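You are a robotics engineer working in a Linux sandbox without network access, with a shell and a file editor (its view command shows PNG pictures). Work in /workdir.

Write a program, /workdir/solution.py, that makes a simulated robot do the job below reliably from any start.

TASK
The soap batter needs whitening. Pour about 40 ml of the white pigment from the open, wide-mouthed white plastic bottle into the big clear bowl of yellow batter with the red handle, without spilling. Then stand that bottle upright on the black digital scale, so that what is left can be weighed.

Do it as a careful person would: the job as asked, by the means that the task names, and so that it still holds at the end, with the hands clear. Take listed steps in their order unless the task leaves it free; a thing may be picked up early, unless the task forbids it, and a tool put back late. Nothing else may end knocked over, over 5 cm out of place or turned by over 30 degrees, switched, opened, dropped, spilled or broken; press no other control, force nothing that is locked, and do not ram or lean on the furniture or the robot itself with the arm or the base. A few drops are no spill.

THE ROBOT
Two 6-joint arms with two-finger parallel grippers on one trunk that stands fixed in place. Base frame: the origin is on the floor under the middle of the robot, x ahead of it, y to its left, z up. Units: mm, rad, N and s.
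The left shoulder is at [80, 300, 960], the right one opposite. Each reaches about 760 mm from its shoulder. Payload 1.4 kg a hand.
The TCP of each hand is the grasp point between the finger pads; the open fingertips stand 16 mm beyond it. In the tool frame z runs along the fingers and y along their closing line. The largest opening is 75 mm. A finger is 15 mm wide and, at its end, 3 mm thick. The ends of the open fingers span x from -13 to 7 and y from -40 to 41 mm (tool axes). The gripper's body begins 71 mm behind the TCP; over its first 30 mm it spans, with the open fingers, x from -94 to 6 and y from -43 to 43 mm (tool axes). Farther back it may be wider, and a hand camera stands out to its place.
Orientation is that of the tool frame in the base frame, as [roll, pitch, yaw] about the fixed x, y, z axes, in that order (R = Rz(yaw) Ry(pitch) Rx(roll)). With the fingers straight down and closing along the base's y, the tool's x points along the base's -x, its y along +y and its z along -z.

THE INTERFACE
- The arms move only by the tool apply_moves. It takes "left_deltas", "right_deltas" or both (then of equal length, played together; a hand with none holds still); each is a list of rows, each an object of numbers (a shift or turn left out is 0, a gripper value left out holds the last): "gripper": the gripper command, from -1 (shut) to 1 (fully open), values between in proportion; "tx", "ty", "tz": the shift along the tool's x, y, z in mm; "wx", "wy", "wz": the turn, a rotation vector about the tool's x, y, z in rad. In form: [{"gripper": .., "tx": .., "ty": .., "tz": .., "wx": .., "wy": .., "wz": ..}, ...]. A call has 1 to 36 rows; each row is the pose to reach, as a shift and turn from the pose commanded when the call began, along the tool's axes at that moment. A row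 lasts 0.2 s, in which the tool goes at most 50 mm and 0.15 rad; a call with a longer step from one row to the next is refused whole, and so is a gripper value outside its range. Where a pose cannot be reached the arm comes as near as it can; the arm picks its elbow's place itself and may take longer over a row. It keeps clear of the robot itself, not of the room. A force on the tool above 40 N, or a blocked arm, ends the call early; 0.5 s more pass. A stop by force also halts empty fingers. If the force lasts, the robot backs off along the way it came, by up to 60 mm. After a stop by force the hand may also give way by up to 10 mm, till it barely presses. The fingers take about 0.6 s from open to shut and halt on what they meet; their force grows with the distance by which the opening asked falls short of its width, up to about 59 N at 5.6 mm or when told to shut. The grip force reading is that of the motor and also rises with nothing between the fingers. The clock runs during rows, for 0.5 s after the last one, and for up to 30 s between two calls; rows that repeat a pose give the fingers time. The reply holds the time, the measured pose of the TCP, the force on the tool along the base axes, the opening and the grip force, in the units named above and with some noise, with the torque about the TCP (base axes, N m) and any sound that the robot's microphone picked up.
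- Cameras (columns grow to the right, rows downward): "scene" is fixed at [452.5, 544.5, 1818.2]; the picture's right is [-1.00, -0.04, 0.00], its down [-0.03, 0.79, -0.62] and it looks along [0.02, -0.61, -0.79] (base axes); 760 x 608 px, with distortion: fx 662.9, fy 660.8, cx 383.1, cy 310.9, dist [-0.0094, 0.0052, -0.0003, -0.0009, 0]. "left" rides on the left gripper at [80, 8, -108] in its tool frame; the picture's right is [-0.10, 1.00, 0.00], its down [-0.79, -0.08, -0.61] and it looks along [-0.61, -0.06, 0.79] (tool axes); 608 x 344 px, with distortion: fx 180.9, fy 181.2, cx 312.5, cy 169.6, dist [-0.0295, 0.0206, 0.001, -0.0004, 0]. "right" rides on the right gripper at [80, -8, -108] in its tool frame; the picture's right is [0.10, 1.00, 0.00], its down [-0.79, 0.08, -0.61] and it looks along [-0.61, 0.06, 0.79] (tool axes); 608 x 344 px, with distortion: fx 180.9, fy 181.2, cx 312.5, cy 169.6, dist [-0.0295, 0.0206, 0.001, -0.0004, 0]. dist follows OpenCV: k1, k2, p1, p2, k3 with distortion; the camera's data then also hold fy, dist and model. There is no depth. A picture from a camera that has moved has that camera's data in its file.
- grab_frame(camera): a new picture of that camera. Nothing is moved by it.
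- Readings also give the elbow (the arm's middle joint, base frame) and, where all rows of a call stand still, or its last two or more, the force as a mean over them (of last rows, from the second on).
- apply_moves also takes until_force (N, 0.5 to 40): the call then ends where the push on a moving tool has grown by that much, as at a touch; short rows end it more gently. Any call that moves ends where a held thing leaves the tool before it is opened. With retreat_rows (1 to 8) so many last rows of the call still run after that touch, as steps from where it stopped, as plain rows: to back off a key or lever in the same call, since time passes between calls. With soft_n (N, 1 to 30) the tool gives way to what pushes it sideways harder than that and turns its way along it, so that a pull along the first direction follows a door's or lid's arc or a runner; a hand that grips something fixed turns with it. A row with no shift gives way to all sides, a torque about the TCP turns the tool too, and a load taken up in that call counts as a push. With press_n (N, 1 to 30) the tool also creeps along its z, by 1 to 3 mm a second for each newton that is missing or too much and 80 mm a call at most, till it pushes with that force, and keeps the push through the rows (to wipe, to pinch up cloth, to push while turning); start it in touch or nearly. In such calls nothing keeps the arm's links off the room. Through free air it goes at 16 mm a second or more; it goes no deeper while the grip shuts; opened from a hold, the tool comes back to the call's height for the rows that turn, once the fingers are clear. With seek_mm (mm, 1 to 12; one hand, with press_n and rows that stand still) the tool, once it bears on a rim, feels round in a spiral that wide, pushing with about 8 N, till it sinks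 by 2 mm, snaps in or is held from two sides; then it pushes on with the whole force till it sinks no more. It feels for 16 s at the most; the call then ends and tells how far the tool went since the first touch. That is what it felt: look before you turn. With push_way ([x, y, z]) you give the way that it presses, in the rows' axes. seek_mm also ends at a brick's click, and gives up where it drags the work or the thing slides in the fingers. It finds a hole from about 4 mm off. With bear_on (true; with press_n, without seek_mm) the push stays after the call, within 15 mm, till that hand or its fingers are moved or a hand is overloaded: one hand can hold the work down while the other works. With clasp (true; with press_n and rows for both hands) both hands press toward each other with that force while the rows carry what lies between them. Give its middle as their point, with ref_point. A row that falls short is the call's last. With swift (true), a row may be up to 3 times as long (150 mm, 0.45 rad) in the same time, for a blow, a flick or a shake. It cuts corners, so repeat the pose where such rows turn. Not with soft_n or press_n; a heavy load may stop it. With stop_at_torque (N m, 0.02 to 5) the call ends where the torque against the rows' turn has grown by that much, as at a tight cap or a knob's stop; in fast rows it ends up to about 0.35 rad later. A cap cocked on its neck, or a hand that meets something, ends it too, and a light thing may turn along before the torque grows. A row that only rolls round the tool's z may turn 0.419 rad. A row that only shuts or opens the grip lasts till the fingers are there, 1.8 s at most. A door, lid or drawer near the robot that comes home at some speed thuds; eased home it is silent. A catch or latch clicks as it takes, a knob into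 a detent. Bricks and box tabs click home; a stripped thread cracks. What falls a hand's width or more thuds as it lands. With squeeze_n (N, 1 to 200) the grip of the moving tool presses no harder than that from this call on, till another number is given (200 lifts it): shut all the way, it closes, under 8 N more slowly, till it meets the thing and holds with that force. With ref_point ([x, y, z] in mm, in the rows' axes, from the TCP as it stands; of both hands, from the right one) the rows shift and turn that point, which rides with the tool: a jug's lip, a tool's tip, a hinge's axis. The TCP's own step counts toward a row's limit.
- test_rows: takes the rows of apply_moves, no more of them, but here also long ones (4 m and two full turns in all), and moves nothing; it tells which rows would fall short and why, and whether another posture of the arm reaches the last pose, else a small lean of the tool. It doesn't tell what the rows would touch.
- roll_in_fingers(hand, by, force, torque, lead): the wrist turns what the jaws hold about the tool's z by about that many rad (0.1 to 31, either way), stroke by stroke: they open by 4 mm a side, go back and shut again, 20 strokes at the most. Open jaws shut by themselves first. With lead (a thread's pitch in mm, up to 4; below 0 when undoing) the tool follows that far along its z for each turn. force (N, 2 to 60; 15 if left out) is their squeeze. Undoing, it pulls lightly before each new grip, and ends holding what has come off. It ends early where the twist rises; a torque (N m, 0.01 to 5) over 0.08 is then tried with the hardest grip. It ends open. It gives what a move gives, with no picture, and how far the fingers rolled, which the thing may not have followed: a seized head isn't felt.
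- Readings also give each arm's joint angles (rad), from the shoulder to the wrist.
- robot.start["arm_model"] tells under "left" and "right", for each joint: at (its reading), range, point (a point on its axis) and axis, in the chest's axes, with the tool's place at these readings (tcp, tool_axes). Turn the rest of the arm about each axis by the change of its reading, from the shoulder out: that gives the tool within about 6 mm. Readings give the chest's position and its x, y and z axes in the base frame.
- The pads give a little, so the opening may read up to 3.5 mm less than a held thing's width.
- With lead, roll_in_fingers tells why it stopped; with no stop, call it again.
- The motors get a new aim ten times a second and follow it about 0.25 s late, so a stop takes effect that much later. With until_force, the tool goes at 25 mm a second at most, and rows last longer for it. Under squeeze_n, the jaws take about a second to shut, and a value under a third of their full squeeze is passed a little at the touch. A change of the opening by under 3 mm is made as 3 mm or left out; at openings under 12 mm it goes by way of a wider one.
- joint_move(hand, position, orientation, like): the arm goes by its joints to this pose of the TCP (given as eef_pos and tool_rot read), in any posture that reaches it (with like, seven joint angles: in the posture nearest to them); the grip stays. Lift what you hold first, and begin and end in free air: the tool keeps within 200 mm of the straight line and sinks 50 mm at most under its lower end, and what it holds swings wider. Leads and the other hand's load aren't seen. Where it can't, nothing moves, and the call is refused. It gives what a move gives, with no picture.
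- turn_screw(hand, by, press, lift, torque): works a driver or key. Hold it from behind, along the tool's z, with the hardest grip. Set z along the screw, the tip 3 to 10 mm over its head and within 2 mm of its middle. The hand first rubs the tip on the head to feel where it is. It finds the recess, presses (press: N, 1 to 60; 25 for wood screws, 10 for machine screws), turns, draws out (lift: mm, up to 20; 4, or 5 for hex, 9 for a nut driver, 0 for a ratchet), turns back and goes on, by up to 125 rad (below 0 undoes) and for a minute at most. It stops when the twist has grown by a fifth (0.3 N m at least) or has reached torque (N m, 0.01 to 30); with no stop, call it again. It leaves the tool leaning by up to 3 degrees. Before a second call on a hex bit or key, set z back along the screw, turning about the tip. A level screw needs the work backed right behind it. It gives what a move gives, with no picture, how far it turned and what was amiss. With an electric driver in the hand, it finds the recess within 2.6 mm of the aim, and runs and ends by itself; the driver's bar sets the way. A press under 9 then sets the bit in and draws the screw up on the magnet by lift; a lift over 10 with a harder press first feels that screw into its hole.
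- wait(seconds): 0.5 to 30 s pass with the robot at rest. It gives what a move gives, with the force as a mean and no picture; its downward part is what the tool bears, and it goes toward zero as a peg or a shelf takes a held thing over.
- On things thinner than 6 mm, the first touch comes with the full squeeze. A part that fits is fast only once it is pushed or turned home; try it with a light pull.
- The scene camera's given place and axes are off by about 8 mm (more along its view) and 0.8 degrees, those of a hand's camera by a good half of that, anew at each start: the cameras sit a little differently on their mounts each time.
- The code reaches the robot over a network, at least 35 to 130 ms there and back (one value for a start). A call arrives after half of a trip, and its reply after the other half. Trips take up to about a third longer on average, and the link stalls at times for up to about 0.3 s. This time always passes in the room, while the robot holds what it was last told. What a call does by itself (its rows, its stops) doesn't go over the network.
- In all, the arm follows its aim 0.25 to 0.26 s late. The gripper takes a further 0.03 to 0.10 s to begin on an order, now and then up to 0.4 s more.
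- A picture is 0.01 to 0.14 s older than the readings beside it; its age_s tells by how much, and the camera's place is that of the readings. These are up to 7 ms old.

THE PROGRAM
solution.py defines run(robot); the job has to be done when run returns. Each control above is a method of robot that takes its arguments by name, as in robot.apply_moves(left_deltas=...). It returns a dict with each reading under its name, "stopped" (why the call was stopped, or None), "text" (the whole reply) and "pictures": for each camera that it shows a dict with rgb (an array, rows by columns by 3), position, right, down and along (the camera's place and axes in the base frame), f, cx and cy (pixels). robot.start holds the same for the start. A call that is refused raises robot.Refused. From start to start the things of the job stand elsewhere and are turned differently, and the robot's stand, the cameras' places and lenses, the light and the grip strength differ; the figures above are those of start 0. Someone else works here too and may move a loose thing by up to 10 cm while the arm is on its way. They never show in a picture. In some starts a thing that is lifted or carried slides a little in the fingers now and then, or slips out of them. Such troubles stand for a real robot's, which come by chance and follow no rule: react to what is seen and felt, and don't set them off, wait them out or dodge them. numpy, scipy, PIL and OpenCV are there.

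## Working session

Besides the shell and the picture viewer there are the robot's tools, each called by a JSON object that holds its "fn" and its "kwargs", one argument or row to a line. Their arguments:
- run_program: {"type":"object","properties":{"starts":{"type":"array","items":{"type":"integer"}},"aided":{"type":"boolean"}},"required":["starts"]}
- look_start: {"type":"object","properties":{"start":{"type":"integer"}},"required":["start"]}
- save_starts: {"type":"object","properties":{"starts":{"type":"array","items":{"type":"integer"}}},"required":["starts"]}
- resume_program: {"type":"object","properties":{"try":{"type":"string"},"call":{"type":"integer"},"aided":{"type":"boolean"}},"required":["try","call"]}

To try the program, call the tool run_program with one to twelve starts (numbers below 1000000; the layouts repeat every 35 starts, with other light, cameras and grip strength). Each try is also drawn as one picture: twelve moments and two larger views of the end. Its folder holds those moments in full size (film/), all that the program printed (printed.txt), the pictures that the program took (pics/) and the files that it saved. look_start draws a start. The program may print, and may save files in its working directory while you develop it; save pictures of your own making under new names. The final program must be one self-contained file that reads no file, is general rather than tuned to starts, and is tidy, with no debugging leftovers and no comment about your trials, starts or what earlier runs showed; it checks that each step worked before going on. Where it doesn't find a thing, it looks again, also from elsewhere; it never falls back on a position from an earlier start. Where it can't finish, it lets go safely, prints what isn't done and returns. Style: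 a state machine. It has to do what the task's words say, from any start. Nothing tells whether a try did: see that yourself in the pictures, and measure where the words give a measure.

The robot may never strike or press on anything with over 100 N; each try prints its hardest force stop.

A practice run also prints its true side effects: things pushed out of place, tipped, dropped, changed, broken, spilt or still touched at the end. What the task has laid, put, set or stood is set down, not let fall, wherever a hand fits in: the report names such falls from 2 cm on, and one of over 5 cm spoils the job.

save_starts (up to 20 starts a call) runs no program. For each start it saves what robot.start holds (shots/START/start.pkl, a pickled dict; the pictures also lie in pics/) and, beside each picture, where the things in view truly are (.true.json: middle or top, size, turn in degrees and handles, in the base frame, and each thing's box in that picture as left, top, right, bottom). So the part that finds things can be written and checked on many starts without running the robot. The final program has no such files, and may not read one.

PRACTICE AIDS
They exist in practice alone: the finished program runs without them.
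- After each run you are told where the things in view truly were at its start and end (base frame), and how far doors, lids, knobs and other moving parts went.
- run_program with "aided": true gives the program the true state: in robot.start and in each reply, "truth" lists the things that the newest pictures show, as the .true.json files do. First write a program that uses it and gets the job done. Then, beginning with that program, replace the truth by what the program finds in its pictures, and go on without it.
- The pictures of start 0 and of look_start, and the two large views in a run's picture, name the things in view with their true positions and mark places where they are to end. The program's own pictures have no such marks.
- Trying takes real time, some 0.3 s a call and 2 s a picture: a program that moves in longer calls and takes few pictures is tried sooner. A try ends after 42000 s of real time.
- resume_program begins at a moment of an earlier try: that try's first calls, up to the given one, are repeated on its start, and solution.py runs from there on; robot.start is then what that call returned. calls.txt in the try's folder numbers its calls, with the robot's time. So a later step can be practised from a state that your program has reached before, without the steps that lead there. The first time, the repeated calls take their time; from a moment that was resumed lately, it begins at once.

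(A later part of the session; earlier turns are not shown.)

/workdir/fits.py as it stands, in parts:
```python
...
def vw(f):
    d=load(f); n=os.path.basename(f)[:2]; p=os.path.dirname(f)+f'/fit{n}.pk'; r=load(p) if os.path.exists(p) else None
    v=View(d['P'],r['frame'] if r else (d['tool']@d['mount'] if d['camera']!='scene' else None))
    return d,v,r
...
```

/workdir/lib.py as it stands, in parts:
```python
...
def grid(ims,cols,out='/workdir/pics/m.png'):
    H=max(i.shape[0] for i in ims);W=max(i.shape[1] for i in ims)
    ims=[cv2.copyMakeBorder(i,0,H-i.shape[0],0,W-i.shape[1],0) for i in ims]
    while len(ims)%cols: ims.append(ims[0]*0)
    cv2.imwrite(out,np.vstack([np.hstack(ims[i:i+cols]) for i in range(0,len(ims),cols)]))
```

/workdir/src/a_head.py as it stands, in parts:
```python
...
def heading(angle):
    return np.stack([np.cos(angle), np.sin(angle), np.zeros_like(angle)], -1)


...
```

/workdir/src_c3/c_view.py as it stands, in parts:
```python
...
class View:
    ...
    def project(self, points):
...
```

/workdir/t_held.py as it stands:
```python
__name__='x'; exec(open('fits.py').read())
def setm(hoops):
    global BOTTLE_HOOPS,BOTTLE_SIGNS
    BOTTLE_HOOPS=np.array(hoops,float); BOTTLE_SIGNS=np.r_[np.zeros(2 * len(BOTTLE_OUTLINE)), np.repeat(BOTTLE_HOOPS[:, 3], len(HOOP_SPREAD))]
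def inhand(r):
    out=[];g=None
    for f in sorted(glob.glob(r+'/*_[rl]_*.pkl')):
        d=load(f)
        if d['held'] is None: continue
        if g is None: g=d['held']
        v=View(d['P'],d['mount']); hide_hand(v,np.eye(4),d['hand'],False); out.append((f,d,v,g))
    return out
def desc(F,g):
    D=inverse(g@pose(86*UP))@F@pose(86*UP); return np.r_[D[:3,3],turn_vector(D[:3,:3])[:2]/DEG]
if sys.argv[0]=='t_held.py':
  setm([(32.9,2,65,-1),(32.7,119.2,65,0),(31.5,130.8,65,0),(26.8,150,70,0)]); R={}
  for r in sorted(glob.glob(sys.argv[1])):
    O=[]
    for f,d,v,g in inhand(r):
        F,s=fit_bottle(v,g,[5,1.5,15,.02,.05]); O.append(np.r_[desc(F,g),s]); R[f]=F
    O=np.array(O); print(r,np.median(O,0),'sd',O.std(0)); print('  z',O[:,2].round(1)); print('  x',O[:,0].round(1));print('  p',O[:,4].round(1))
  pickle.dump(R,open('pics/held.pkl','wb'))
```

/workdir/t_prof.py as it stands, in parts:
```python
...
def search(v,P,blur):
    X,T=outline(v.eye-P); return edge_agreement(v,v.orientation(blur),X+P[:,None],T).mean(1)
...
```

View /workdir/pics/m.png

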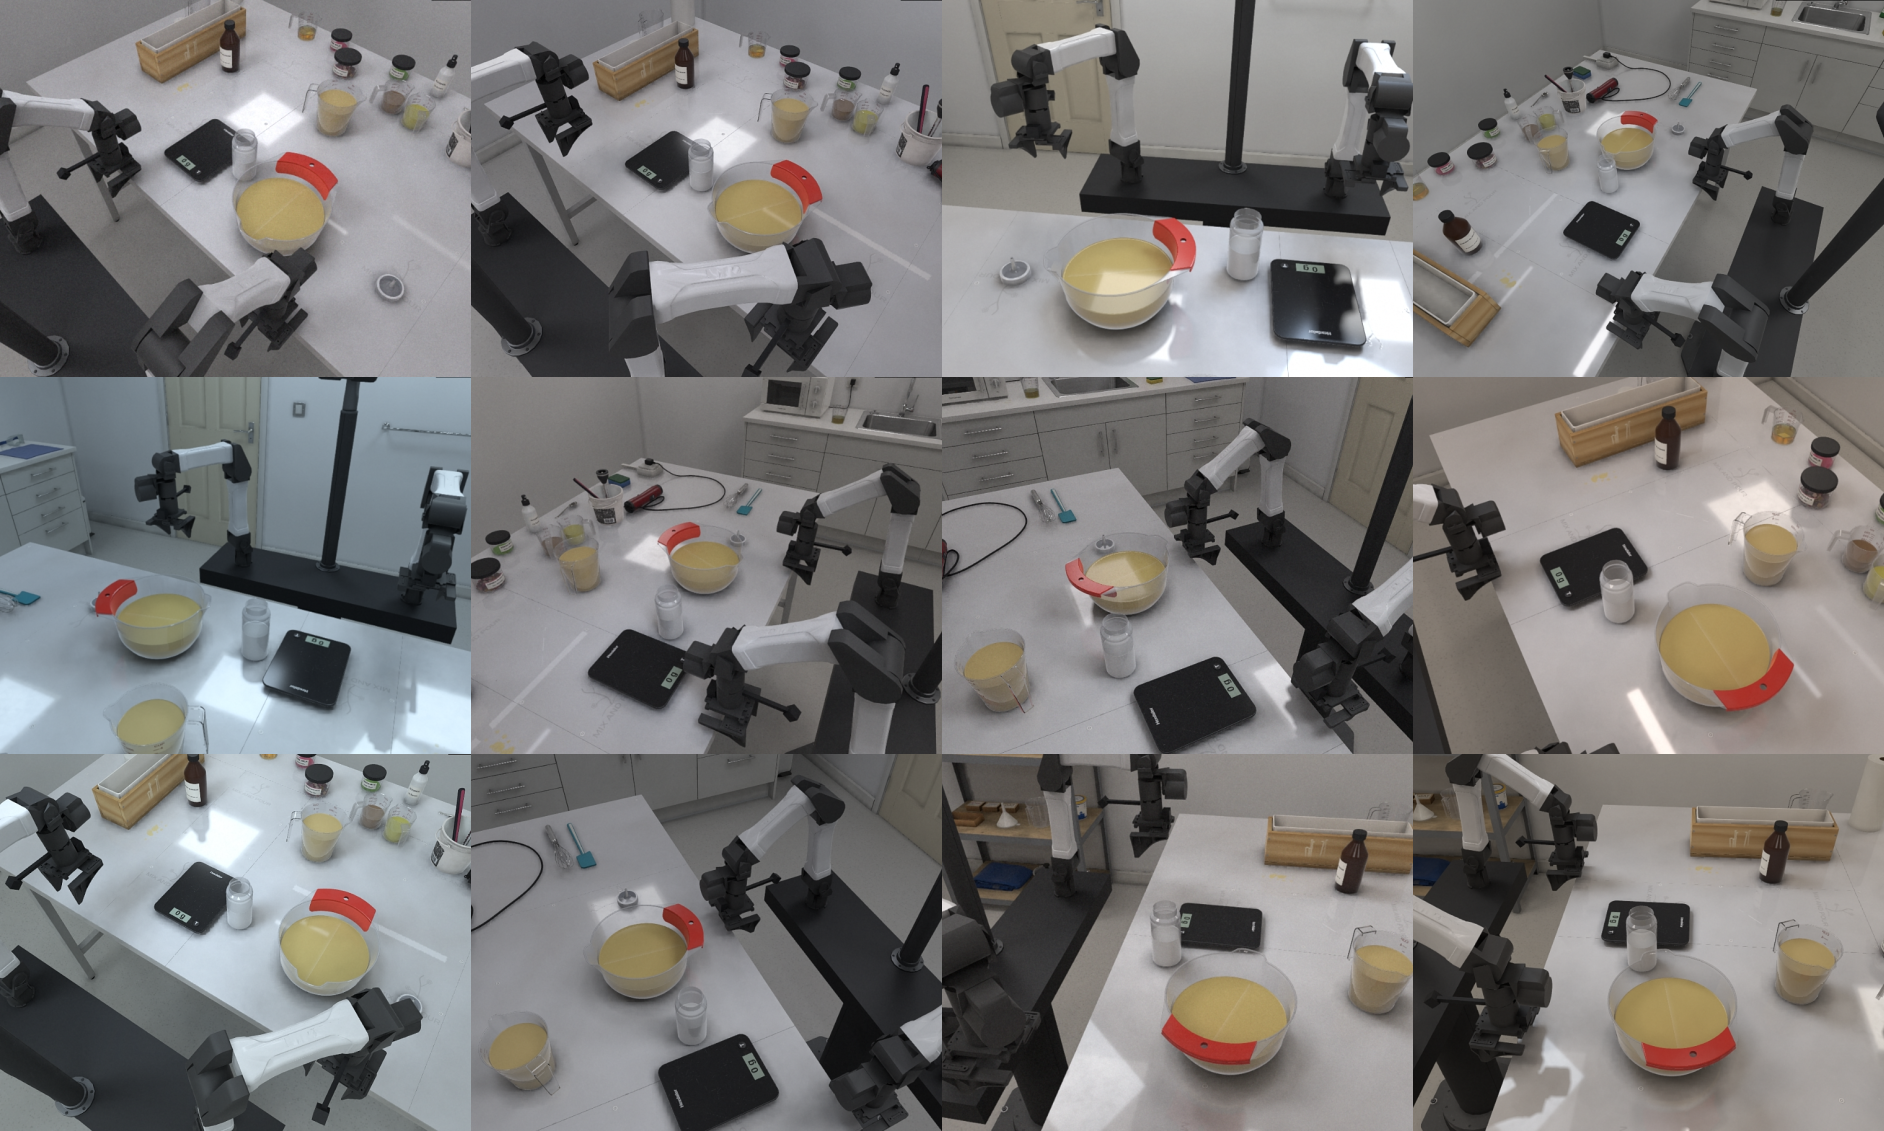

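```bash
cd /workdir; cat t_plan.py; time python3 t_plan.py
```

```text
exec(open('lib.py').read())
def sim(arms,L):
    out=[];dosed=False
    for k in range(4):
        p=plan_pick(arms,L,dosed)
        if p is None: return out+['NOPICK']
        n,held,yaw=p; a=arms[n]; pitch=np.arcsin(-inverse(held)[2,2])/DEG
        out.append(f"{n[0].upper()}{pitch:.0f}/{inverse(held)[2,3]:.0f} sw{(yaw-bearing(L.bottle.place-a.base))/DEG:.0f} c{stand_costs(a,L,L.bottle.place[None],held)[1][0]:.1f}")
        while 1:
            P=plan_next(a,L,held,dosed)
            if P.cost>REGRASP_COST:
                H=plan_aside(a,list(arms.values()),L,held,dosed)
                if H.cost<P.cost: out.append(f"relay({H.place[:2]} c{H.cost:.1f})"); L.bottle=Sighting(H.place,0,1); break
            if np.isinf(P.cost): return out+['NOWAY']
            if dosed: return out+[f"scale(off{np.linalg.norm(P.place-L.pan()):.0f} c{P.cost:.1f})"]
            dosed=True; out.append(f"pour(s{P.side/DEG:.0f} off{np.linalg.norm(P.lip+12*heading(P.way)-L.bowl.place):.0f} gap{P.dry_gap(held):.0f} c{P.cost:.1f})")
    return out+['LOOP']
if __name__=='__main__':
  for i,s,T in shots():
    if i>=20: break
    arms={h:Kinematics(s['arm_model'][h],np.array(s['chest position'])) for h in HANDS}
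    L=Layout(Sighting(*T['bowl'],1),Sighting(*T['scale'],1),Sighting(T['bottle'][0],0,1)); t0=time.time()
    print(i,*sim(arms,L),'%.1fs'%(time.time()-t0))
0 L15/99 sw20 c0.9 pour(s65 off48 gap25 c1.5) scale(off0 c0.4) 0.6s
1 R25/86 sw-25 c0.1 pour(s50 off0 gap28 c0.1) scale(off0 c0.1) 0.5s
2 R20/96 sw0 c0.0 pour(s-58 off0 gap26 c0.1) scale(off8 c0.6) 0.5s
3 R15/99 sw-45 c2.6 pour(s-65 off48 gap25 c1.4) scale(off0 c0.3) 0.3s
4 R20/96 sw0 c0.0 pour(s58 off0 gap26 c0.2) scale(off0 c0.0) 0.6s
5 R15/99 sw-5 c0.2 pour(s65 off0 gap25 c0.3) scale(off0 c0.7) 0.6s
6 R15/99 sw-5 c0.3 pour(s65 off0 gap25 c0.2) relay([520. 100.] c5.2) L25/86 sw0 c0.0 scale(off0 c0.0) 1.3s
7 R15/99 sw-10 c2.4 pour(s-58 off0 gap28 c0.0) scale(off16 c2.4) 0.3s
8 R20/96 sw0 c0.0 pour(s-58 off0 gap26 c0.2) scale(off0 c0.0) 0.6s
9 R15/99 sw0 c0.2 pour(s-65 off48 gap25 c1.5) scale(off16 c2.4) 0.5s
10 R20/96 sw-45 c1.3 pour(s-50 off0 gap30 c0.0) scale(off0 c0.0) 0.5s
11 R25/86 sw0 c0.0 pour(s50 off0 gap28 c0.1) scale(off0 c0.0) 0.6s
12 R15/99 sw-5 c0.2 pour(s-65 off0 gap25 c0.2) scale(off0 c0.7) 0.6s
13 R20/96 sw0 c0.0 pour(s-58 off0 gap26 c0.2) scale(off0 c0.0) 0.6s
14 R20/96 sw0 c0.0 pour(s65 off25 gap22 c1.1) scale(off0 c0.1) 0.6s
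15 R15/99 sw0 c0.2 pour(s65 off0 gap25 c0.2) scale(off0 c0.7) 0.6s
16 R15/99 sw0 c0.2 pour(s-58 off0 gap28 c0.1) scale(off16 c2.1) 0.6s
17 R15/99 sw0 c0.2 pour(s-58 off0 gap28 c0.1) scale(off8 c0.5) 0.6s
18 R15/99 sw0 c0.2 pour(s-65 off25 gap25 c0.5) scale(off16 c2.1) 0.6s
19 R20/96 sw-25 c0.1 pour(s-58 off0 gap26 c0.3) scale(off0 c0.0) 0.6s
real	0m12.062s
user	0m10.427s
sys	0m1.172s
```

```bash
cd /workdir; cat > t_g2.py <<'E'
import re,glob,numpy as np,sys
rows=[]
for r in sorted(glob.glob(sys.argv[1])):
    cur=[]
    for l in open(r+'/log.txt'):
        m=re.match(r'\s+gauge \d+ V ([\d.]+) tilt ([\d.]+) read ([\d.]+) q ([\d.]+)',l)
        if m: cur.append([float(x) for x in m.groups()])
        if l.startswith('LEVEL'):
            c=np.array(cur); cur=[]; V=float(l.split()[1]); e=float(re.search(r'gaugebias (-?[\d.]+)',l)[1])
            for x in c: rows.append((x[2],x[0]-V,x[1]-x[2]-e,x[3]))
            print(r[9:],V,np.round(c[:,0]-V,1),np.round(c[:,2]),c[:,3])
R=np.array(rows)
for lo,hi in ((10,22),(22,28),(28,35),(35,42),(42,49),(49,60)):
    k=(R[:,0]>=lo)&(R[:,0]<hi)
    if k.any(): print(lo,hi,k.sum(),'dV med %.1f mad %.1f p90 %.1f'%(np.median(R[k,1]),np.median(abs(R[k,1]-np.median(R[k,1]))),np.percentile(abs(R[k,1]),90)),'dtilt med %.2f mad %.2f'%(np.median(R[k,2]),np.median(abs(R[k,2]-np.median(R[k,2])))),'q %.2f'%np.median(R[k,3]))
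E
python3 t_g2.py 'runs/01[78]*' | cut -c1-170
```

```text
start45 258.2 [ 0.6 -2.7 -5.   6.9] [31. 38. 45. 52.] [0.91 0.84 0.81 0.6 ]
start45 233.4 [-0.6 -2.8 -1.   4.5] [33. 38. 45. 52.] [0.87 0.91 0.67 0.72]
start45 225.8 [ 0.3  0.6 -1.1  0.3] [32. 38. 45. 52.] [0.82 0.86 0.69 0.69]
start45 222.3 [ 0.1 -1.4  1.1  0.3] [32. 38. 45. 52.] [0.81 0.87 0.74 0.67]
start45 218.7 [-0.7 -2.1 -2.2  5.1] [32. 38. 45. 52.] [0.81 0.9  0.66 0.65]
start36 250.5 [ 1.9  1.2  9.7 -0.9 -2.1] [31. 38. 45. 52. 50.] [0.93 0.91 0.84 0.74 0.69]
start36 240.4 [ 0.1  2.  -0.7 -1.5] [33. 39. 45. 52.] [0.77 0.85 0.82 0.74]
start36 228.3 [-1.3 -0.2 -3.5  5. ] [32. 38. 45. 52.] [0.87 0.83 0.8  0.73]
start36 223.0 [ 0.8  0.3 -2.6  1.4] [30. 38. 46. 52.] [0.81 0.67 0.71 0.75]
start36 217.7 [ 4.  -0.7  0.3 -3.5] [30. 38. 45. 53.] [0.71 0.65 0.64 0.73]
start36 223.4 [-0.8 -0.4 -3.4  4.7] [32. 38. 46. 52.] [0.67 0.64 0.57 0.75]
start36 220.0 [-2.3 -4.4 -5.6  3.3  2.6  1.6 -2.3  2.   1.4 -3. ] [30. 37. 41. 48. 45. 40. 33. 27. 37. 46.] [0.65 0.67 0.65 0.87 0.77 0.75 0.6  0.56 0.66 0.86]
start36 221.5 [-4.2 -1.7  4.6  1.1] [30. 35. 41. 47.] [0.56 0.62 0.81 0.91]
start36 220.8 [-0.2  3.5 -1.7 -1.7] [28. 34. 39. 45.] [0.55 0.77 0.92 0.94]
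start36 222.2 [-0.5  4.8 -0.2 -3.9] [29. 34. 39. 45.] [0.63 0.77 0.87 0.98]
start36 221.3 [ 2.8  0.4  0.1 -3.3] [29. 33. 39. 45.] [0.57 0.73 0.93 0.96]
start37 254.1 [ 1.   0.8  0.9 -2.9] [31. 38. 45. 52.] [1.01 0.9  0.7  0.63]
start37 240.1 [ 0.3  0.4  1.5 -2. ] [33. 38. 45. 53.] [0.89 0.83 0.75 0.6 ]
start37 220.4 [ 0.1  0.8  0.3 -1.3] [33. 38. 45. 52.] [0.83 0.81 0.72 0.59]
start37 216.2 [-0.7 -0.6 -0.1  1.5] [32. 38. 45. 53.] [0.75 0.83 0.68 0.56]
start38 257.8 [ 3.6  1.4 -2.8 -2. ] [31. 38. 45. 52.] [0.89 0.91 1.09 1.06]
start38 238.5 [-49.4   3.1   2.9  -4.5  -1.4] [31. 37. 45. 52. 49.] [0.97 0.92 0.9  0.94 0.89]
start38 237.3 [-1.   0.3 -0.3  1.3] [33. 38. 46. 52.] [0.91 0.9  0.87 0.94]
start38 214.7 [-0.2 -1.1 -0.1  1.1] [32. 38. 45. 53.] [0.86 0.91 0.83 0.86]
start39 257.4 [ 1.3 -1.3  1.1 -1. ] [31. 38. 46. 53.] [0.79 0.81 0.61 0.5 ]
start39 234.4 [-1.4  1.5 -0.7  0.7] [33. 38. 45. 52.] [0.77 0.8  0.79 0.59]
start39 228.0 [ 0.4  0.8  1.1 -2.4] [33. 38. 45. 52.] [0.83 0.8  0.8  0.67]
start39 228.1 [-1.2 -0.4  0.   1.7] [32. 39. 45. 52.] [0.81 0.83 0.78 0.7 ]
start39 227.0 [-1.1 -0.9  0.3  1.7] [32. 38. 45. 52.] [0.78 0.89 0.78 0.69]
start39 225.8 [-1.7 -0.3  0.7  1.5] [28. 38. 45. 52.] [0.72 0.73 0.59 0.58]
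start39 223.9 [-2.  -0.2  0.4  1.7] [32. 38. 45. 52.] [0.93 0.74 0.57 0.58]
start39 220.6 [-2.6  0.3  1.2  1.2] [32. 39. 45. 53.] [0.89 0.79 0.62 0.71]
start39 212.0 [ 0.6  3.2  3.8  0.6 -0.7 -0.5  0.6] [32. 39. 46. 48. 50. 44. 37.] [0.9  0.71 0.52 0.76 0.67 0.65 0.66]
start42 256.0 [ 9.4  0.   8.7  0.7 -1.3  0.6] [32. 38. 45. 52. 50. 44.] [0.82 0.88 0.92 0.84 0.89 0.86]
start42 247.3 [-0.3 -2.3  6.  -3.4] [32. 38. 46. 52.] [0.76 0.88 0.75 0.86]
start42 237.5 [ 3.8 -5.6  0.1  1.6] [29. 38. 46. 53.] [0.75 0.67 0.64 0.71]
start42 233.5 [-0.8  2.3  3.1 -4.5] [29. 39. 45. 53.] [0.66 0.53 0.53 0.55]
start42 233.9 [-1.4  0.8  2.7 -2.1] [32. 38. 45. 52.] [0.49 0.59 0.52 0.6 ]
start42 234.9 [-4.7  0.1 -0.2  4.8] [29. 38. 45. 52.] [0.51 0.48 0.55 0.71]
start42 233.2 [-9.2 -0.2 -5.1  3.3  2.1] [33. 39. 45. 52. 49.] [0.42 0.45 0.55 0.64 0.68]
start42 227.4 [-5.   3.7  0.  12.4  1.2] [32. 38. 45. 52. 50.] [0.45 0.5  0.67 0.65 0.71]
start42 223.8 [ 4.7  7.5  2.9 -2.6 -1.4  1.2] [33. 38. 43. 52. 49. 43.] [0.45 0.45 0.63 0.74 0.74 0.68]
start42 226.3 [ 2.5 -0.4 -0.2 -0.8  0.3  0.8 -0.4] [31. 38. 46. 49. 49. 44. 37.] [0.91 0.7  0.6  0.64 0.48 0.52 0.58]
start42 225.4 [-0.1 -0.8  0.9  0.1] [32. 38. 46. 52.] [0.74 0.64 0.55 0.49]
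start42 220.8 [-1.2 -0.1  1.2  0.2] [30. 38. 46. 53.] [0.73 0.59 0.52 0.53]
start44 257.8 [17.2  6.  -6.8  5.1  2.3 -0.5] [31. 39. 46. 52. 49. 44.] [0.8  1.06 1.08 0.95 1.04 1.1 ]
start44 242.4 [ 3.6 -0.8 -1.6 -1.3] [33. 39. 46. 52.] [0.88 1.02 1.03 1.03]
start44 224.8 [ 1.3 -4.6 -7.3  6.3 -2.9] [33. 39. 46. 52. 50.] [1.01 1.01 1.06 0.93 1.02]
start44 214.1 [ 5.   3.2 -6.6  1.2 -0.4 -6.1  6.8  6.3 -1.  -1.9] [32. 39. 45. 52. 49. 43. 36. 29. 41. 51.] [1.03 1.02 1.07 0.81 1.09 1.08 1.01 1.1  1.04 1.04]
22 28 2 dV med 0.9 mad 1.1 p90 1.8 dtilt med 1.00 mad 0.00 q 0.56
28 35 53 dV med 0.1 mad 1.4 p90 5.0 dtilt med -0.30 mad 0.30 q 0.80
35 42 57 dV med -0.1 mad 0.9 p90 4.6 dtilt med -0.10 mad 0.20 q 0.81
42 49 58 dV med 0.0 mad 1.2 p90 6.0 dtilt med 0.05 mad 0.20 q 0.75
49 60 55 dV med 0.3 mad 1.7 p90 4.9 dtilt med 0.20 mad 0.20 q 0.71
```

```bash
cd /workdir; cat fits.py; cat t_gauge.py; ls runs/018_start44 | tr '\n' ' '; grep -E 'fit .* measure|gauge' runs/018_start44/log.txt | cut -c1-100 | head -40
```

```text
exec(open('lib.py').read())
import os
def vw(f):
    d=load(f); n=os.path.basename(f)[:2]; p=os.path.dirname(f)+f'/fit{n}.pk'; r=load(p) if os.path.exists(p) else None
    v=View(d['P'],r['frame'] if r else (d['tool']@d['mount'] if d['camera']!='scene' else None))
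    return d,v,r
def crop(v,pts=(),k=1.5,box=(200,420,0,344),stretch=True):
    x0,x1,y0,y1=box; im=v.rgb[y0:y1,x0:x1,::-1]
    if stretch: lo,hi=np.percentile(im,[20,99]); im=(im-lo*.7)*255./(hi-lo*.7)
    im=cv2.resize(np.clip(im,0,255).astype(np.uint8),None,fx=k,fy=k,interpolation=cv2.INTER_CUBIC)
    for P,c in zip(pts,[(0,0,255),(255,0,0),(0,200,0)]): draw(im,v.project(P)-[x0,y0],k,c,r=0.9)
    return im[::-1,::-1].copy()
def label(im,t): cv2.putText(im,t,(3,14),0,0.45,(0,255,255),1,cv2.LINE_AA); return im
if __name__=='__main__':
    ims=[]
    for f in sys.argv[3:]:
        d,v,r=vw(f); ims.append(label(crop(v,[bottle_edges(r['F'],v.eye)[0]] if r else [],float(sys.argv[2])),f[5:-4].replace('start','')+(' %.2f'%r['s'] if r else '')))
    grid(ims,int(sys.argv[1]))
exec(open('t_held.py').read())
UNS=np.diag([1,1/0.955,1,1])
def series(r):
    A=inhand(r); H=A[0][3]; out=[]
    for f,d,v,g in A:
        v.frame=d['tool']@UNS@d['mount']; F,s=fit_bottle(v,d['tool']@H,[4,1,12,.01,.04]); H=inverse(d['tool'])@F
        out.append((f,d,v,H,s,g))
    return out
if sys.argv[0]=='t_gauge.py':
  for r in sorted(glob.glob(sys.argv[1])):
    S=series(r); O=[]
    for f,d,v,H,s,g in S:
        V,t,q=gauge(v,d['tool']@H); O.append((V,t/DEG,d['truth']['titanium dioxide bottle']['tilt'],np.arccos((d['tool']@H)[2,2])/DEG,q*100,s*100,d['last']['time_s'],*desc(H,g)[[0,2,4]]))
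    O=np.array(O); print(r,' '.join(os.path.basename(x[0])[5:-4][:5] for x in S))
    for n,row,p in zip(('V','tilt','true','read','q','s','t','x','z','pitch'),O.T,(0,1,0,1,0,0,1,1,1,1)):
        if n in sys.argv[2].split(','): print('  %5s'%n,' '.join('%.*f'%(p,x) for x in row))
01_s_views.scene.pkl 02_s_confirm.scene.pkl 03_r_aim.sight_bottle.pkl 04_s_confirm.scene.pkl 05_r_approach.sight_bottle.pkl 06_r_approach.sight_bottle.pkl 07_r_approach.sight_bottle.pkl 08_r_carry.pkl 09_s_confirm.scene.pkl 10_r_measure.pkl 11_r_measure.pkl 12_r_measure.pkl 13_r_measure.pkl 14_r_measure.pkl 15_r_measure.pkl 16_s_confirm.scene.pkl 17_r_measure.pkl 18_r_measure.pkl 19_r_measure.pkl 20_r_measure.pkl 21_s_confirm.scene.pkl 22_r_measure.pkl 23_r_measure.pkl 24_r_measure.pkl 25_r_measure.pkl 26_r_measure.pkl 27_s_confirm.scene.pkl 28_r_measure.pkl 29_r_measure.pkl 30_r_measure.pkl 31_r_measure.pkl 32_r_measure.pkl 33_r_measure.pkl 34_r_measure.pkl 35_r_measure.pkl 36_r_measure.pkl 37_r_measure.pkl 38_r_carry.pkl 39_s_confirm.scene.pkl 40_s_confirm.scene.pkl 41_r_set_down.pkl 42_r_release.pkl 43_s_views.scene.pkl 44_r_display.pkl calls.txt display.png film film.png fit03.pk fit05.pk fit06.pk fit07.pk fit08.pk fit10.pk fit11.pk fit12.pk fit13.pk fit14.pk fit15.pk fit17.pk fit18.pk fit19.pk fit20.pk fit22.pk fit23.pk fit24.pk fit25.pk fit26.pk fit28.pk fit29.pk fit30.pk fit31.pk fit32.pk fit33.pk fit34.pk fit35.pk fit36.pk fit37.pk fit38.pk fit41.pk fit42.pk log.txt moves.pk pics printed.txt solution.py    fit 10 measure 0.50 [-3.3 -0.8 -6.6] [ 0.8 -4.  -0. ]
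   gauge 10 V 275.0 tilt 31.6 read 30.7 q 0.80
   fit 11 measure 0.53 [2.2 0.5 0.9] [ 0.1 -1.5  0. ]
   gauge 11 V 263.8 tilt 38.5 read 38.8 q 1.06
   fit 12 measure 0.49 [3.5 0.9 4.1] [-0.1  0.8 -0. ]
   gauge 12 V 251.0 tilt 45.5 read 45.6 q 1.08
   fit 13 measure 0.52 [-1.7 -0.5 -3. ] [ 0.4 -1.7  0. ]
   gauge 13 V 262.9 tilt 52.7 read 52.5 q 0.95
   fit 14 measure 0.52 [-0.8 -0.3 -2.6] [ 0.3 -1.9 -0. ]
   gauge 14 V 260.1 tilt 49.2 read 49.4 q 1.04
   fit 15 measure 0.52 [-0.7 -0.2 -1.7] [ 0.1 -1.  -0. ]
   gauge 15 V 257.3 tilt 43.2 read 43.5 q 1.10
LEVEL 257.8 poured 0.0 (portion 0.0, predicted 0.0) bias 0.9 gaugebias -0.1 
   fit 17 measure 0.50 [-2.1 -0.5 -3.6] [ 0.6 -2.7  0. ]
   gauge 17 V 246.0 tilt 32.1 read 32.6 q 0.88
   fit 18 measure 0.49 [-1.2 -0.3 -2.3] [ 0.3 -1.8  0. ]
   gauge 18 V 241.6 tilt 38.4 read 38.6 q 1.02
   fit 19 measure 0.49 [-1.1 -0.2 -2.4] [ 0.3 -1.7 -0. ]
   gauge 19 V 240.8 tilt 45.6 read 45.8 q 1.03
   fit 20 measure 0.52 [-1.2 -0.2 -2.5] [ 0.3 -1.4  0. ]
   gauge 20 V 241.1 tilt 52.4 read 52.4 q 1.03
LEVEL 242.4 poured 15.5 (portion 15.5, predicted 20.9) bias 0.2 gaugebias -0.2 (array([0. , 1.2, 2.6
   fit 22 measure 0.48 [-1.8 -0.4 -3. ] [ 0.4 -1.9 -0. ]
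   gauge 22 V 226.1 tilt 32.3 read 32.7 q 1.01
   fit 23 measure 0.48 [-2.3 -0.6 -1.3] [ 0.5 -2.5 -0. ]
   gauge 23 V 220.2 tilt 38.4 read 38.6 q 1.01
   fit 24 measure 0.50 [-1.5 -0.4 -0.8] [ 0.4 -2.  -0. ]
   gauge 24 V 217.5 tilt 45.9 read 45.8 q 1.06
   fit 25 measure 0.49 [-3.7 -0.9 -3.9] [ 0.1 -1.1 -0. ]
   gauge 25 V 231.1 tilt 52.5 read 52.4 q 0.93
   fit 26 measure 0.48 [-0.7 -0.1 -2. ] [ 0.  -0.8  0. ]
   gauge 26 V 221.9 tilt 49.8 read 49.7 q 1.02
LEVEL 224.8 poured 33.0 (portion 17.5, predicted 17.5) bias 0.2 gaugebias -0.1 (array([0. , 1.2, 2.4
   fit 28 measure 0.47 [-1.6 -0.4 -2.9] [ 0.3 -2.   0. ]
   gauge 28 V 219.1 tilt 32.2 read 32.5 q 1.03
   fit 29 measure 0.47 [-1.4 -0.4 -2.4] [ 0.2 -2.2  0. ]
   gauge 29 V 217.3 tilt 38.2 read 38.6 q 1.02
   fit 30 measure 0.47 [-0.2  0.   0.1] [-0.2 -0.2  0. ]
   gauge 30 V 207.5 tilt 45.2 read 45.4 q 1.07
   fit 31 measure 0.46 [-2.3 -0.6 -1.6] [ 0.6 -2.8  0. ]
```

```bash
cd /workdir; python3 fits.py 4 2.1 runs/018_start44/{10,12,14,30}_r*.pkl runs/018_start42/{*_r_measure.pkl,} 2>/dev/null || true; ls runs/018_start42/*measure.pkl | head -3; python3 fits.py 4 2.1 runs/018_start44/{10,12,14,30}_r*.pkl $(ls runs/018_start42/*measure.pkl | sed -n '1p;2p;25p;35p')
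```

```text
runs/018_start42/100_r_measure.pkl
runs/018_start42/101_r_measure.pkl
runs/018_start42/102_r_measure.pkl
```

View /workdir/pics/m.png

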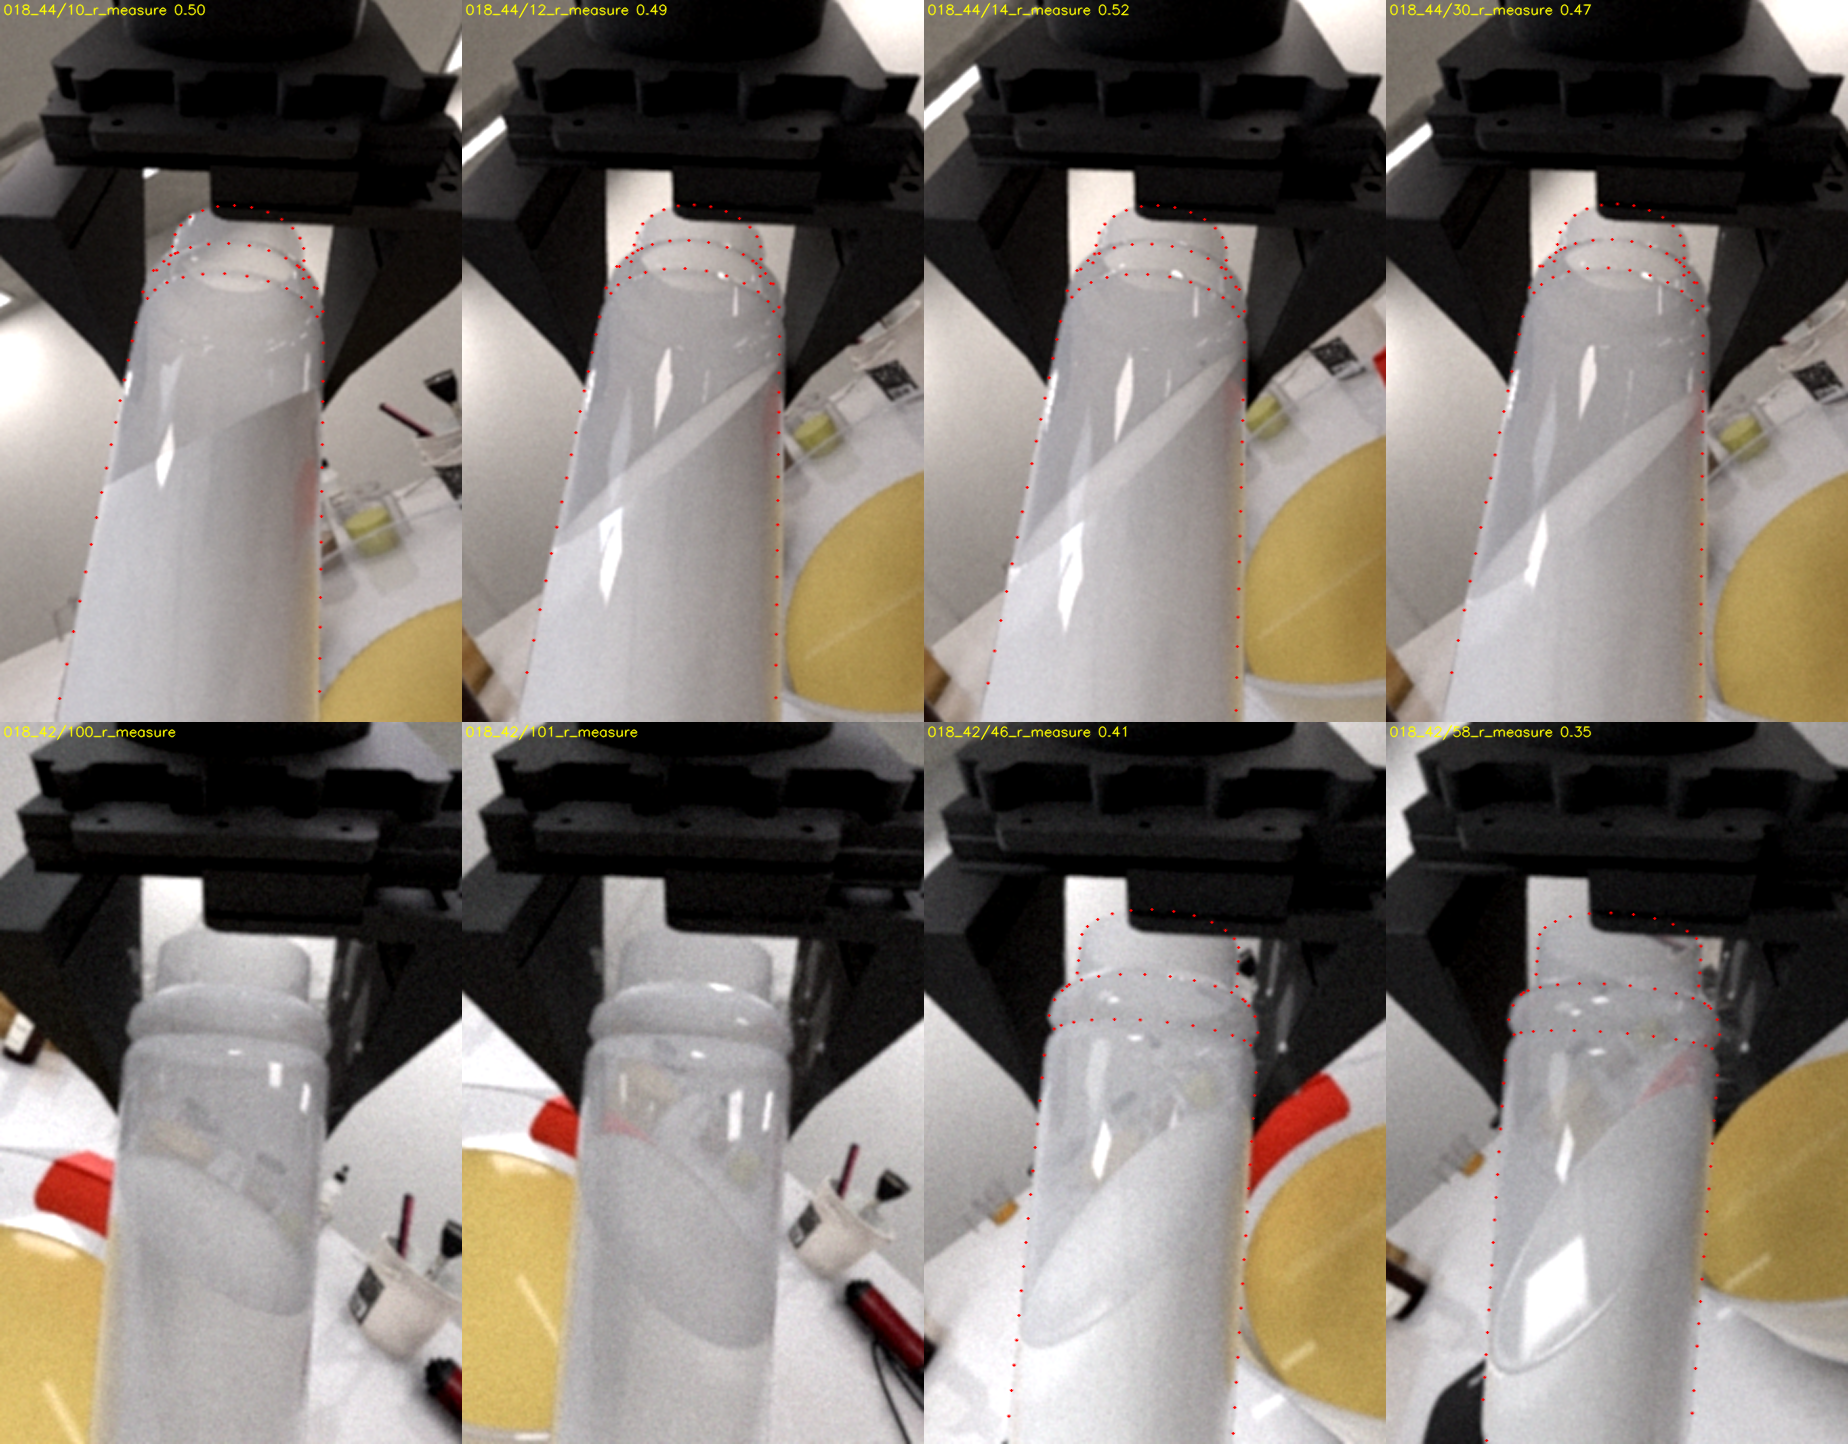

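```bash
cd /workdir; cat disp.py; ls runs/018_start37/ | grep -E 'views|release' | tail -8; ls runs/018_start37/film | tail -4; sed -i 's/n=os.path.basename(f)\[:2\]/n=os.path.basename(f).split("_")[0]/' fits.py
cat > t_d.py <<'E'
exec(open('fits.py').read())
ims=[]
for r in ('018_start37','018_start39'):
    fs=sorted(glob.glob(f'runs/{r}/*.pkl'),key=lambda f:int(os.path.basename(f).split('_')[0]))
    for f in [f for f in fs if 'release' in f][-1:]+fs[-4:]:
        d,v,_=vw(f); sc=d['layout']['scale']; p=sc['place']-86*heading(sc['yaw']); u=v.project(p[None])[0].round().astype(int)
        im=cv2.getRectSubPix(v.rgb[:,:,::-1].astype(np.uint8),(90,70),(float(np.clip(u[0],0,600)),float(np.clip(u[1],0,340)))); ims.append(cv2.resize(im,None,fx=4,fy=4,interpolation=cv2.INTER_CUBIC)[::-1,::-1].copy())
grid(ims,5)
E
python3 t_d.py
```

```text
__name__='x'; exec(open('fits.py').read()); ims=[]
for r in sys.argv[1:]:
    f=sorted(glob.glob(r+'/pics/*scene.png'))[-1]; P=json.load(open(f[:-3]+'json')); P['rgb']=cv2.imread(f)[:,:,::-1]; v=View(P); sc=find_scale(v); p=sc.place-86*heading(sc.yaw)
    g=np.stack(np.meshgrid(np.arange(50,-50,-.5),np.arange(26,-26,-.5)),-1)[...,::-1]
    u=v.project(p+np.concatenate([g,0*g[...,:1]],-1)@turn(sc.yaw*UP).T).astype(np.float32); im=cv2.remap(v.rgb,u,None,cv2.INTER_LANCZOS4).mean(2)
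    im=im+1.2*(im-cv2.GaussianBlur(im,(0,0),4)); lo,hi=np.percentile(im,[30,99.5]); im=cv2.cvtColor(np.clip((im-lo)*255/(hi-lo),0,255).astype(np.uint8),cv2.COLOR_GRAY2BGR)
    if os.path.exists(r+'/display.png'): im=np.vstack([im,cv2.imread(r+'/display.png')[45:155,40:240]])
    ims.append(label(im,r.split('_')[-1]))
grid(ims,min(6,len(ims)))
34_s_views.scene.pkl
46_l_release.pkl
47_s_views.scene.pkl
48_s_views.scene.pkl
49_r_survey.views.pkl
50_r_survey.views.pkl
51_l_survey.views.pkl
52_l_survey.views.pkl
08_172s.png
09_204s.png
10_239s.png
11_286s.pngTraceback (most recent call last):
  File "/workdir/t_d.py", line 1, in <module>
    exec(open('fits.py').read())
    ~~~~^^^^^^^^^^^^^^^^^^^^^^^^
  File "<string>", line 18, in <module>
IndexError: list index out of range
```

View /workdir/pics/m.png

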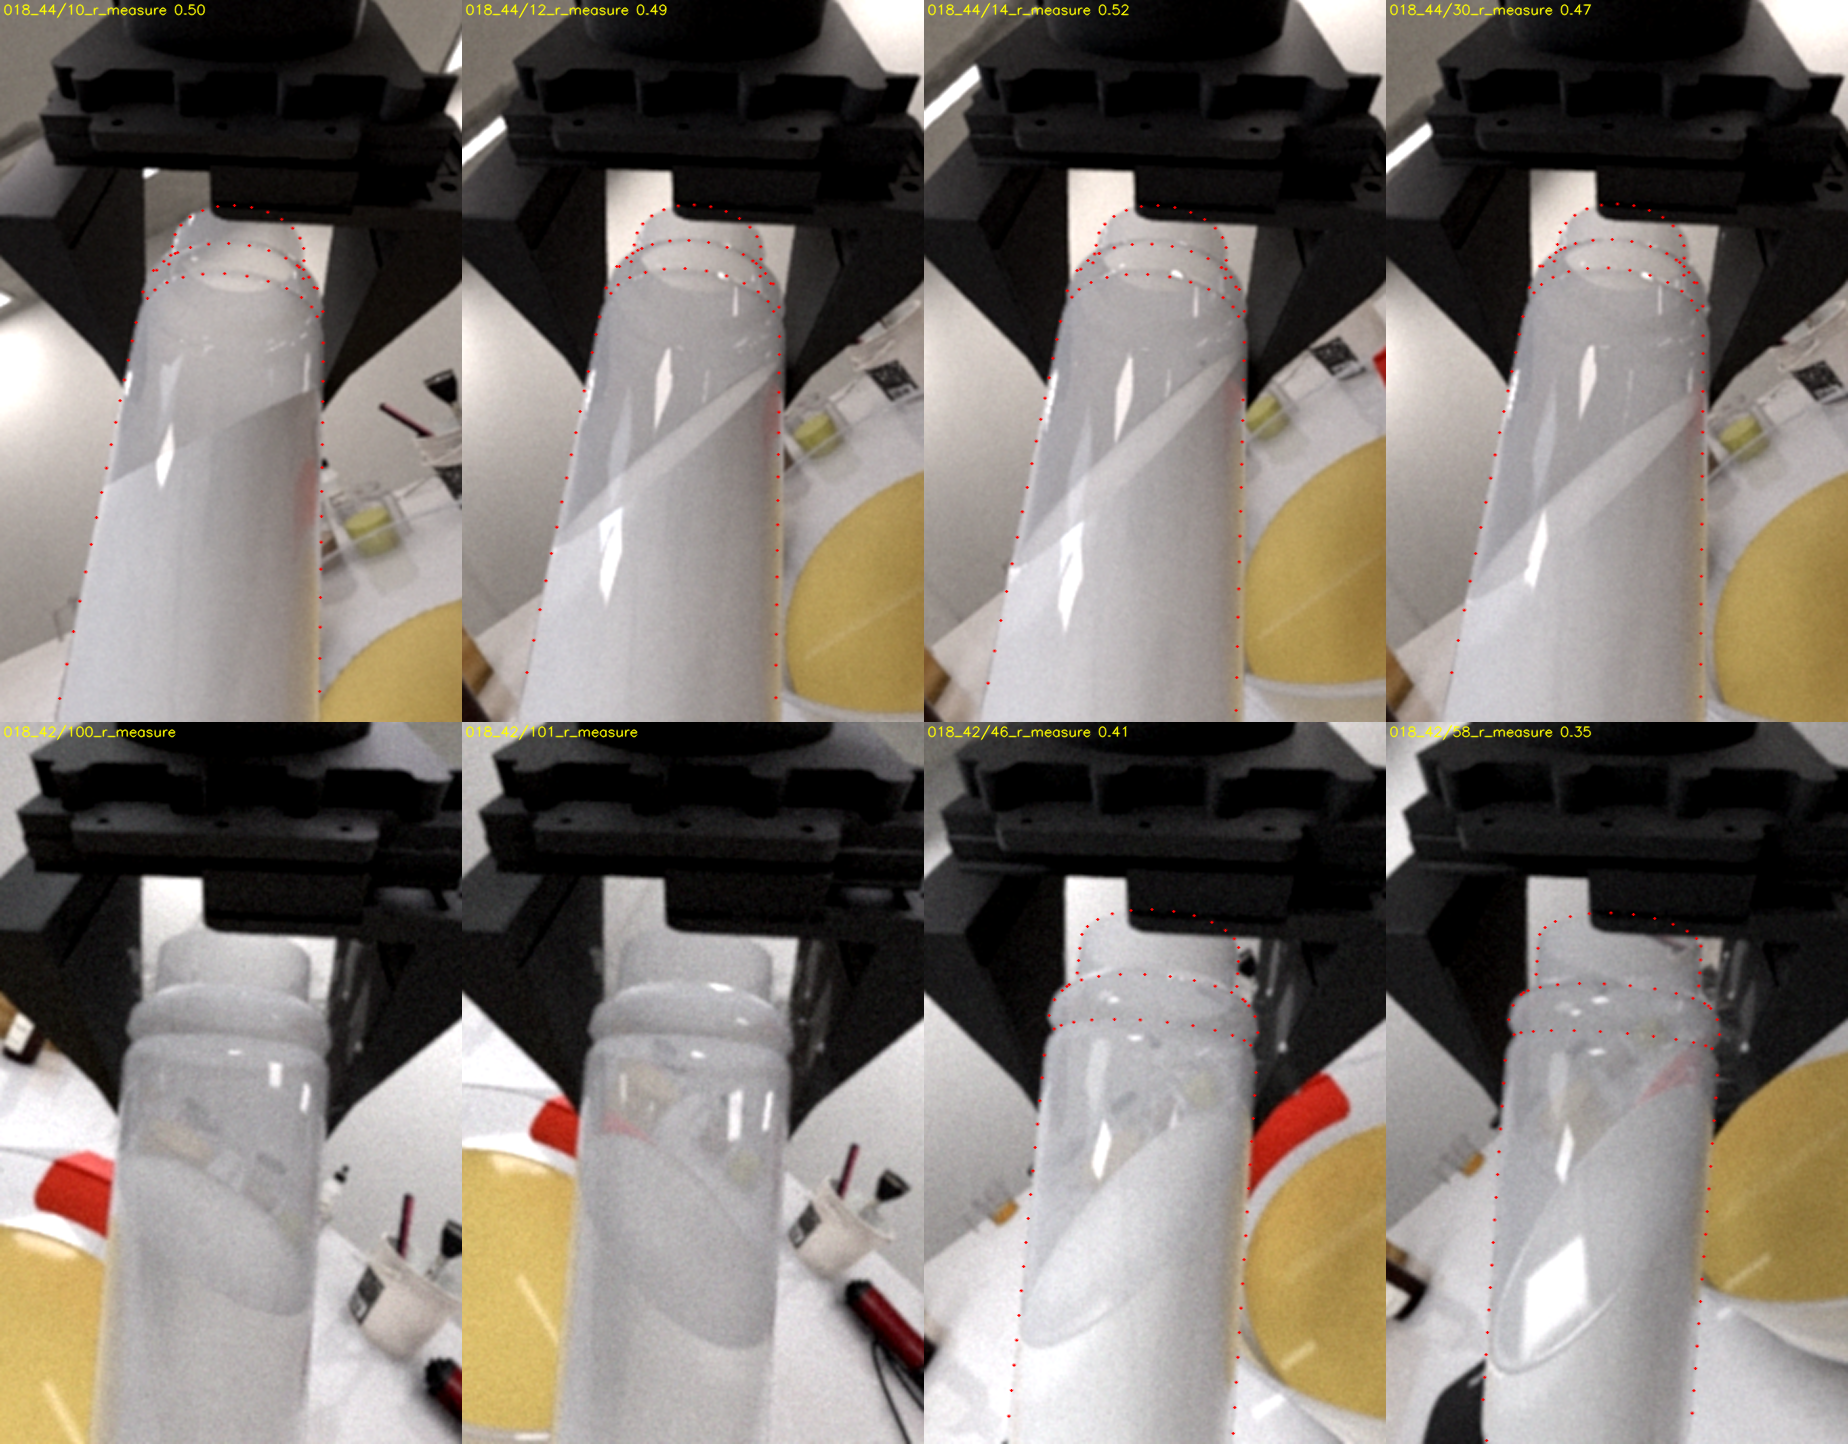

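```bash
cd /workdir; sed -i "1s/.*/__name__='x'; exec(open('fits.py').read())/" t_d.py; python3 t_d.py && python3 -c "
import cv2;i=cv2.imread('/workdir/pics/m.png');cv2.imwrite('/workdir/pics/m.png',cv2.resize(i,None,fx=.6,fy=.6,interpolation=cv2.INTER_AREA))"
```

```text
(no output)
```

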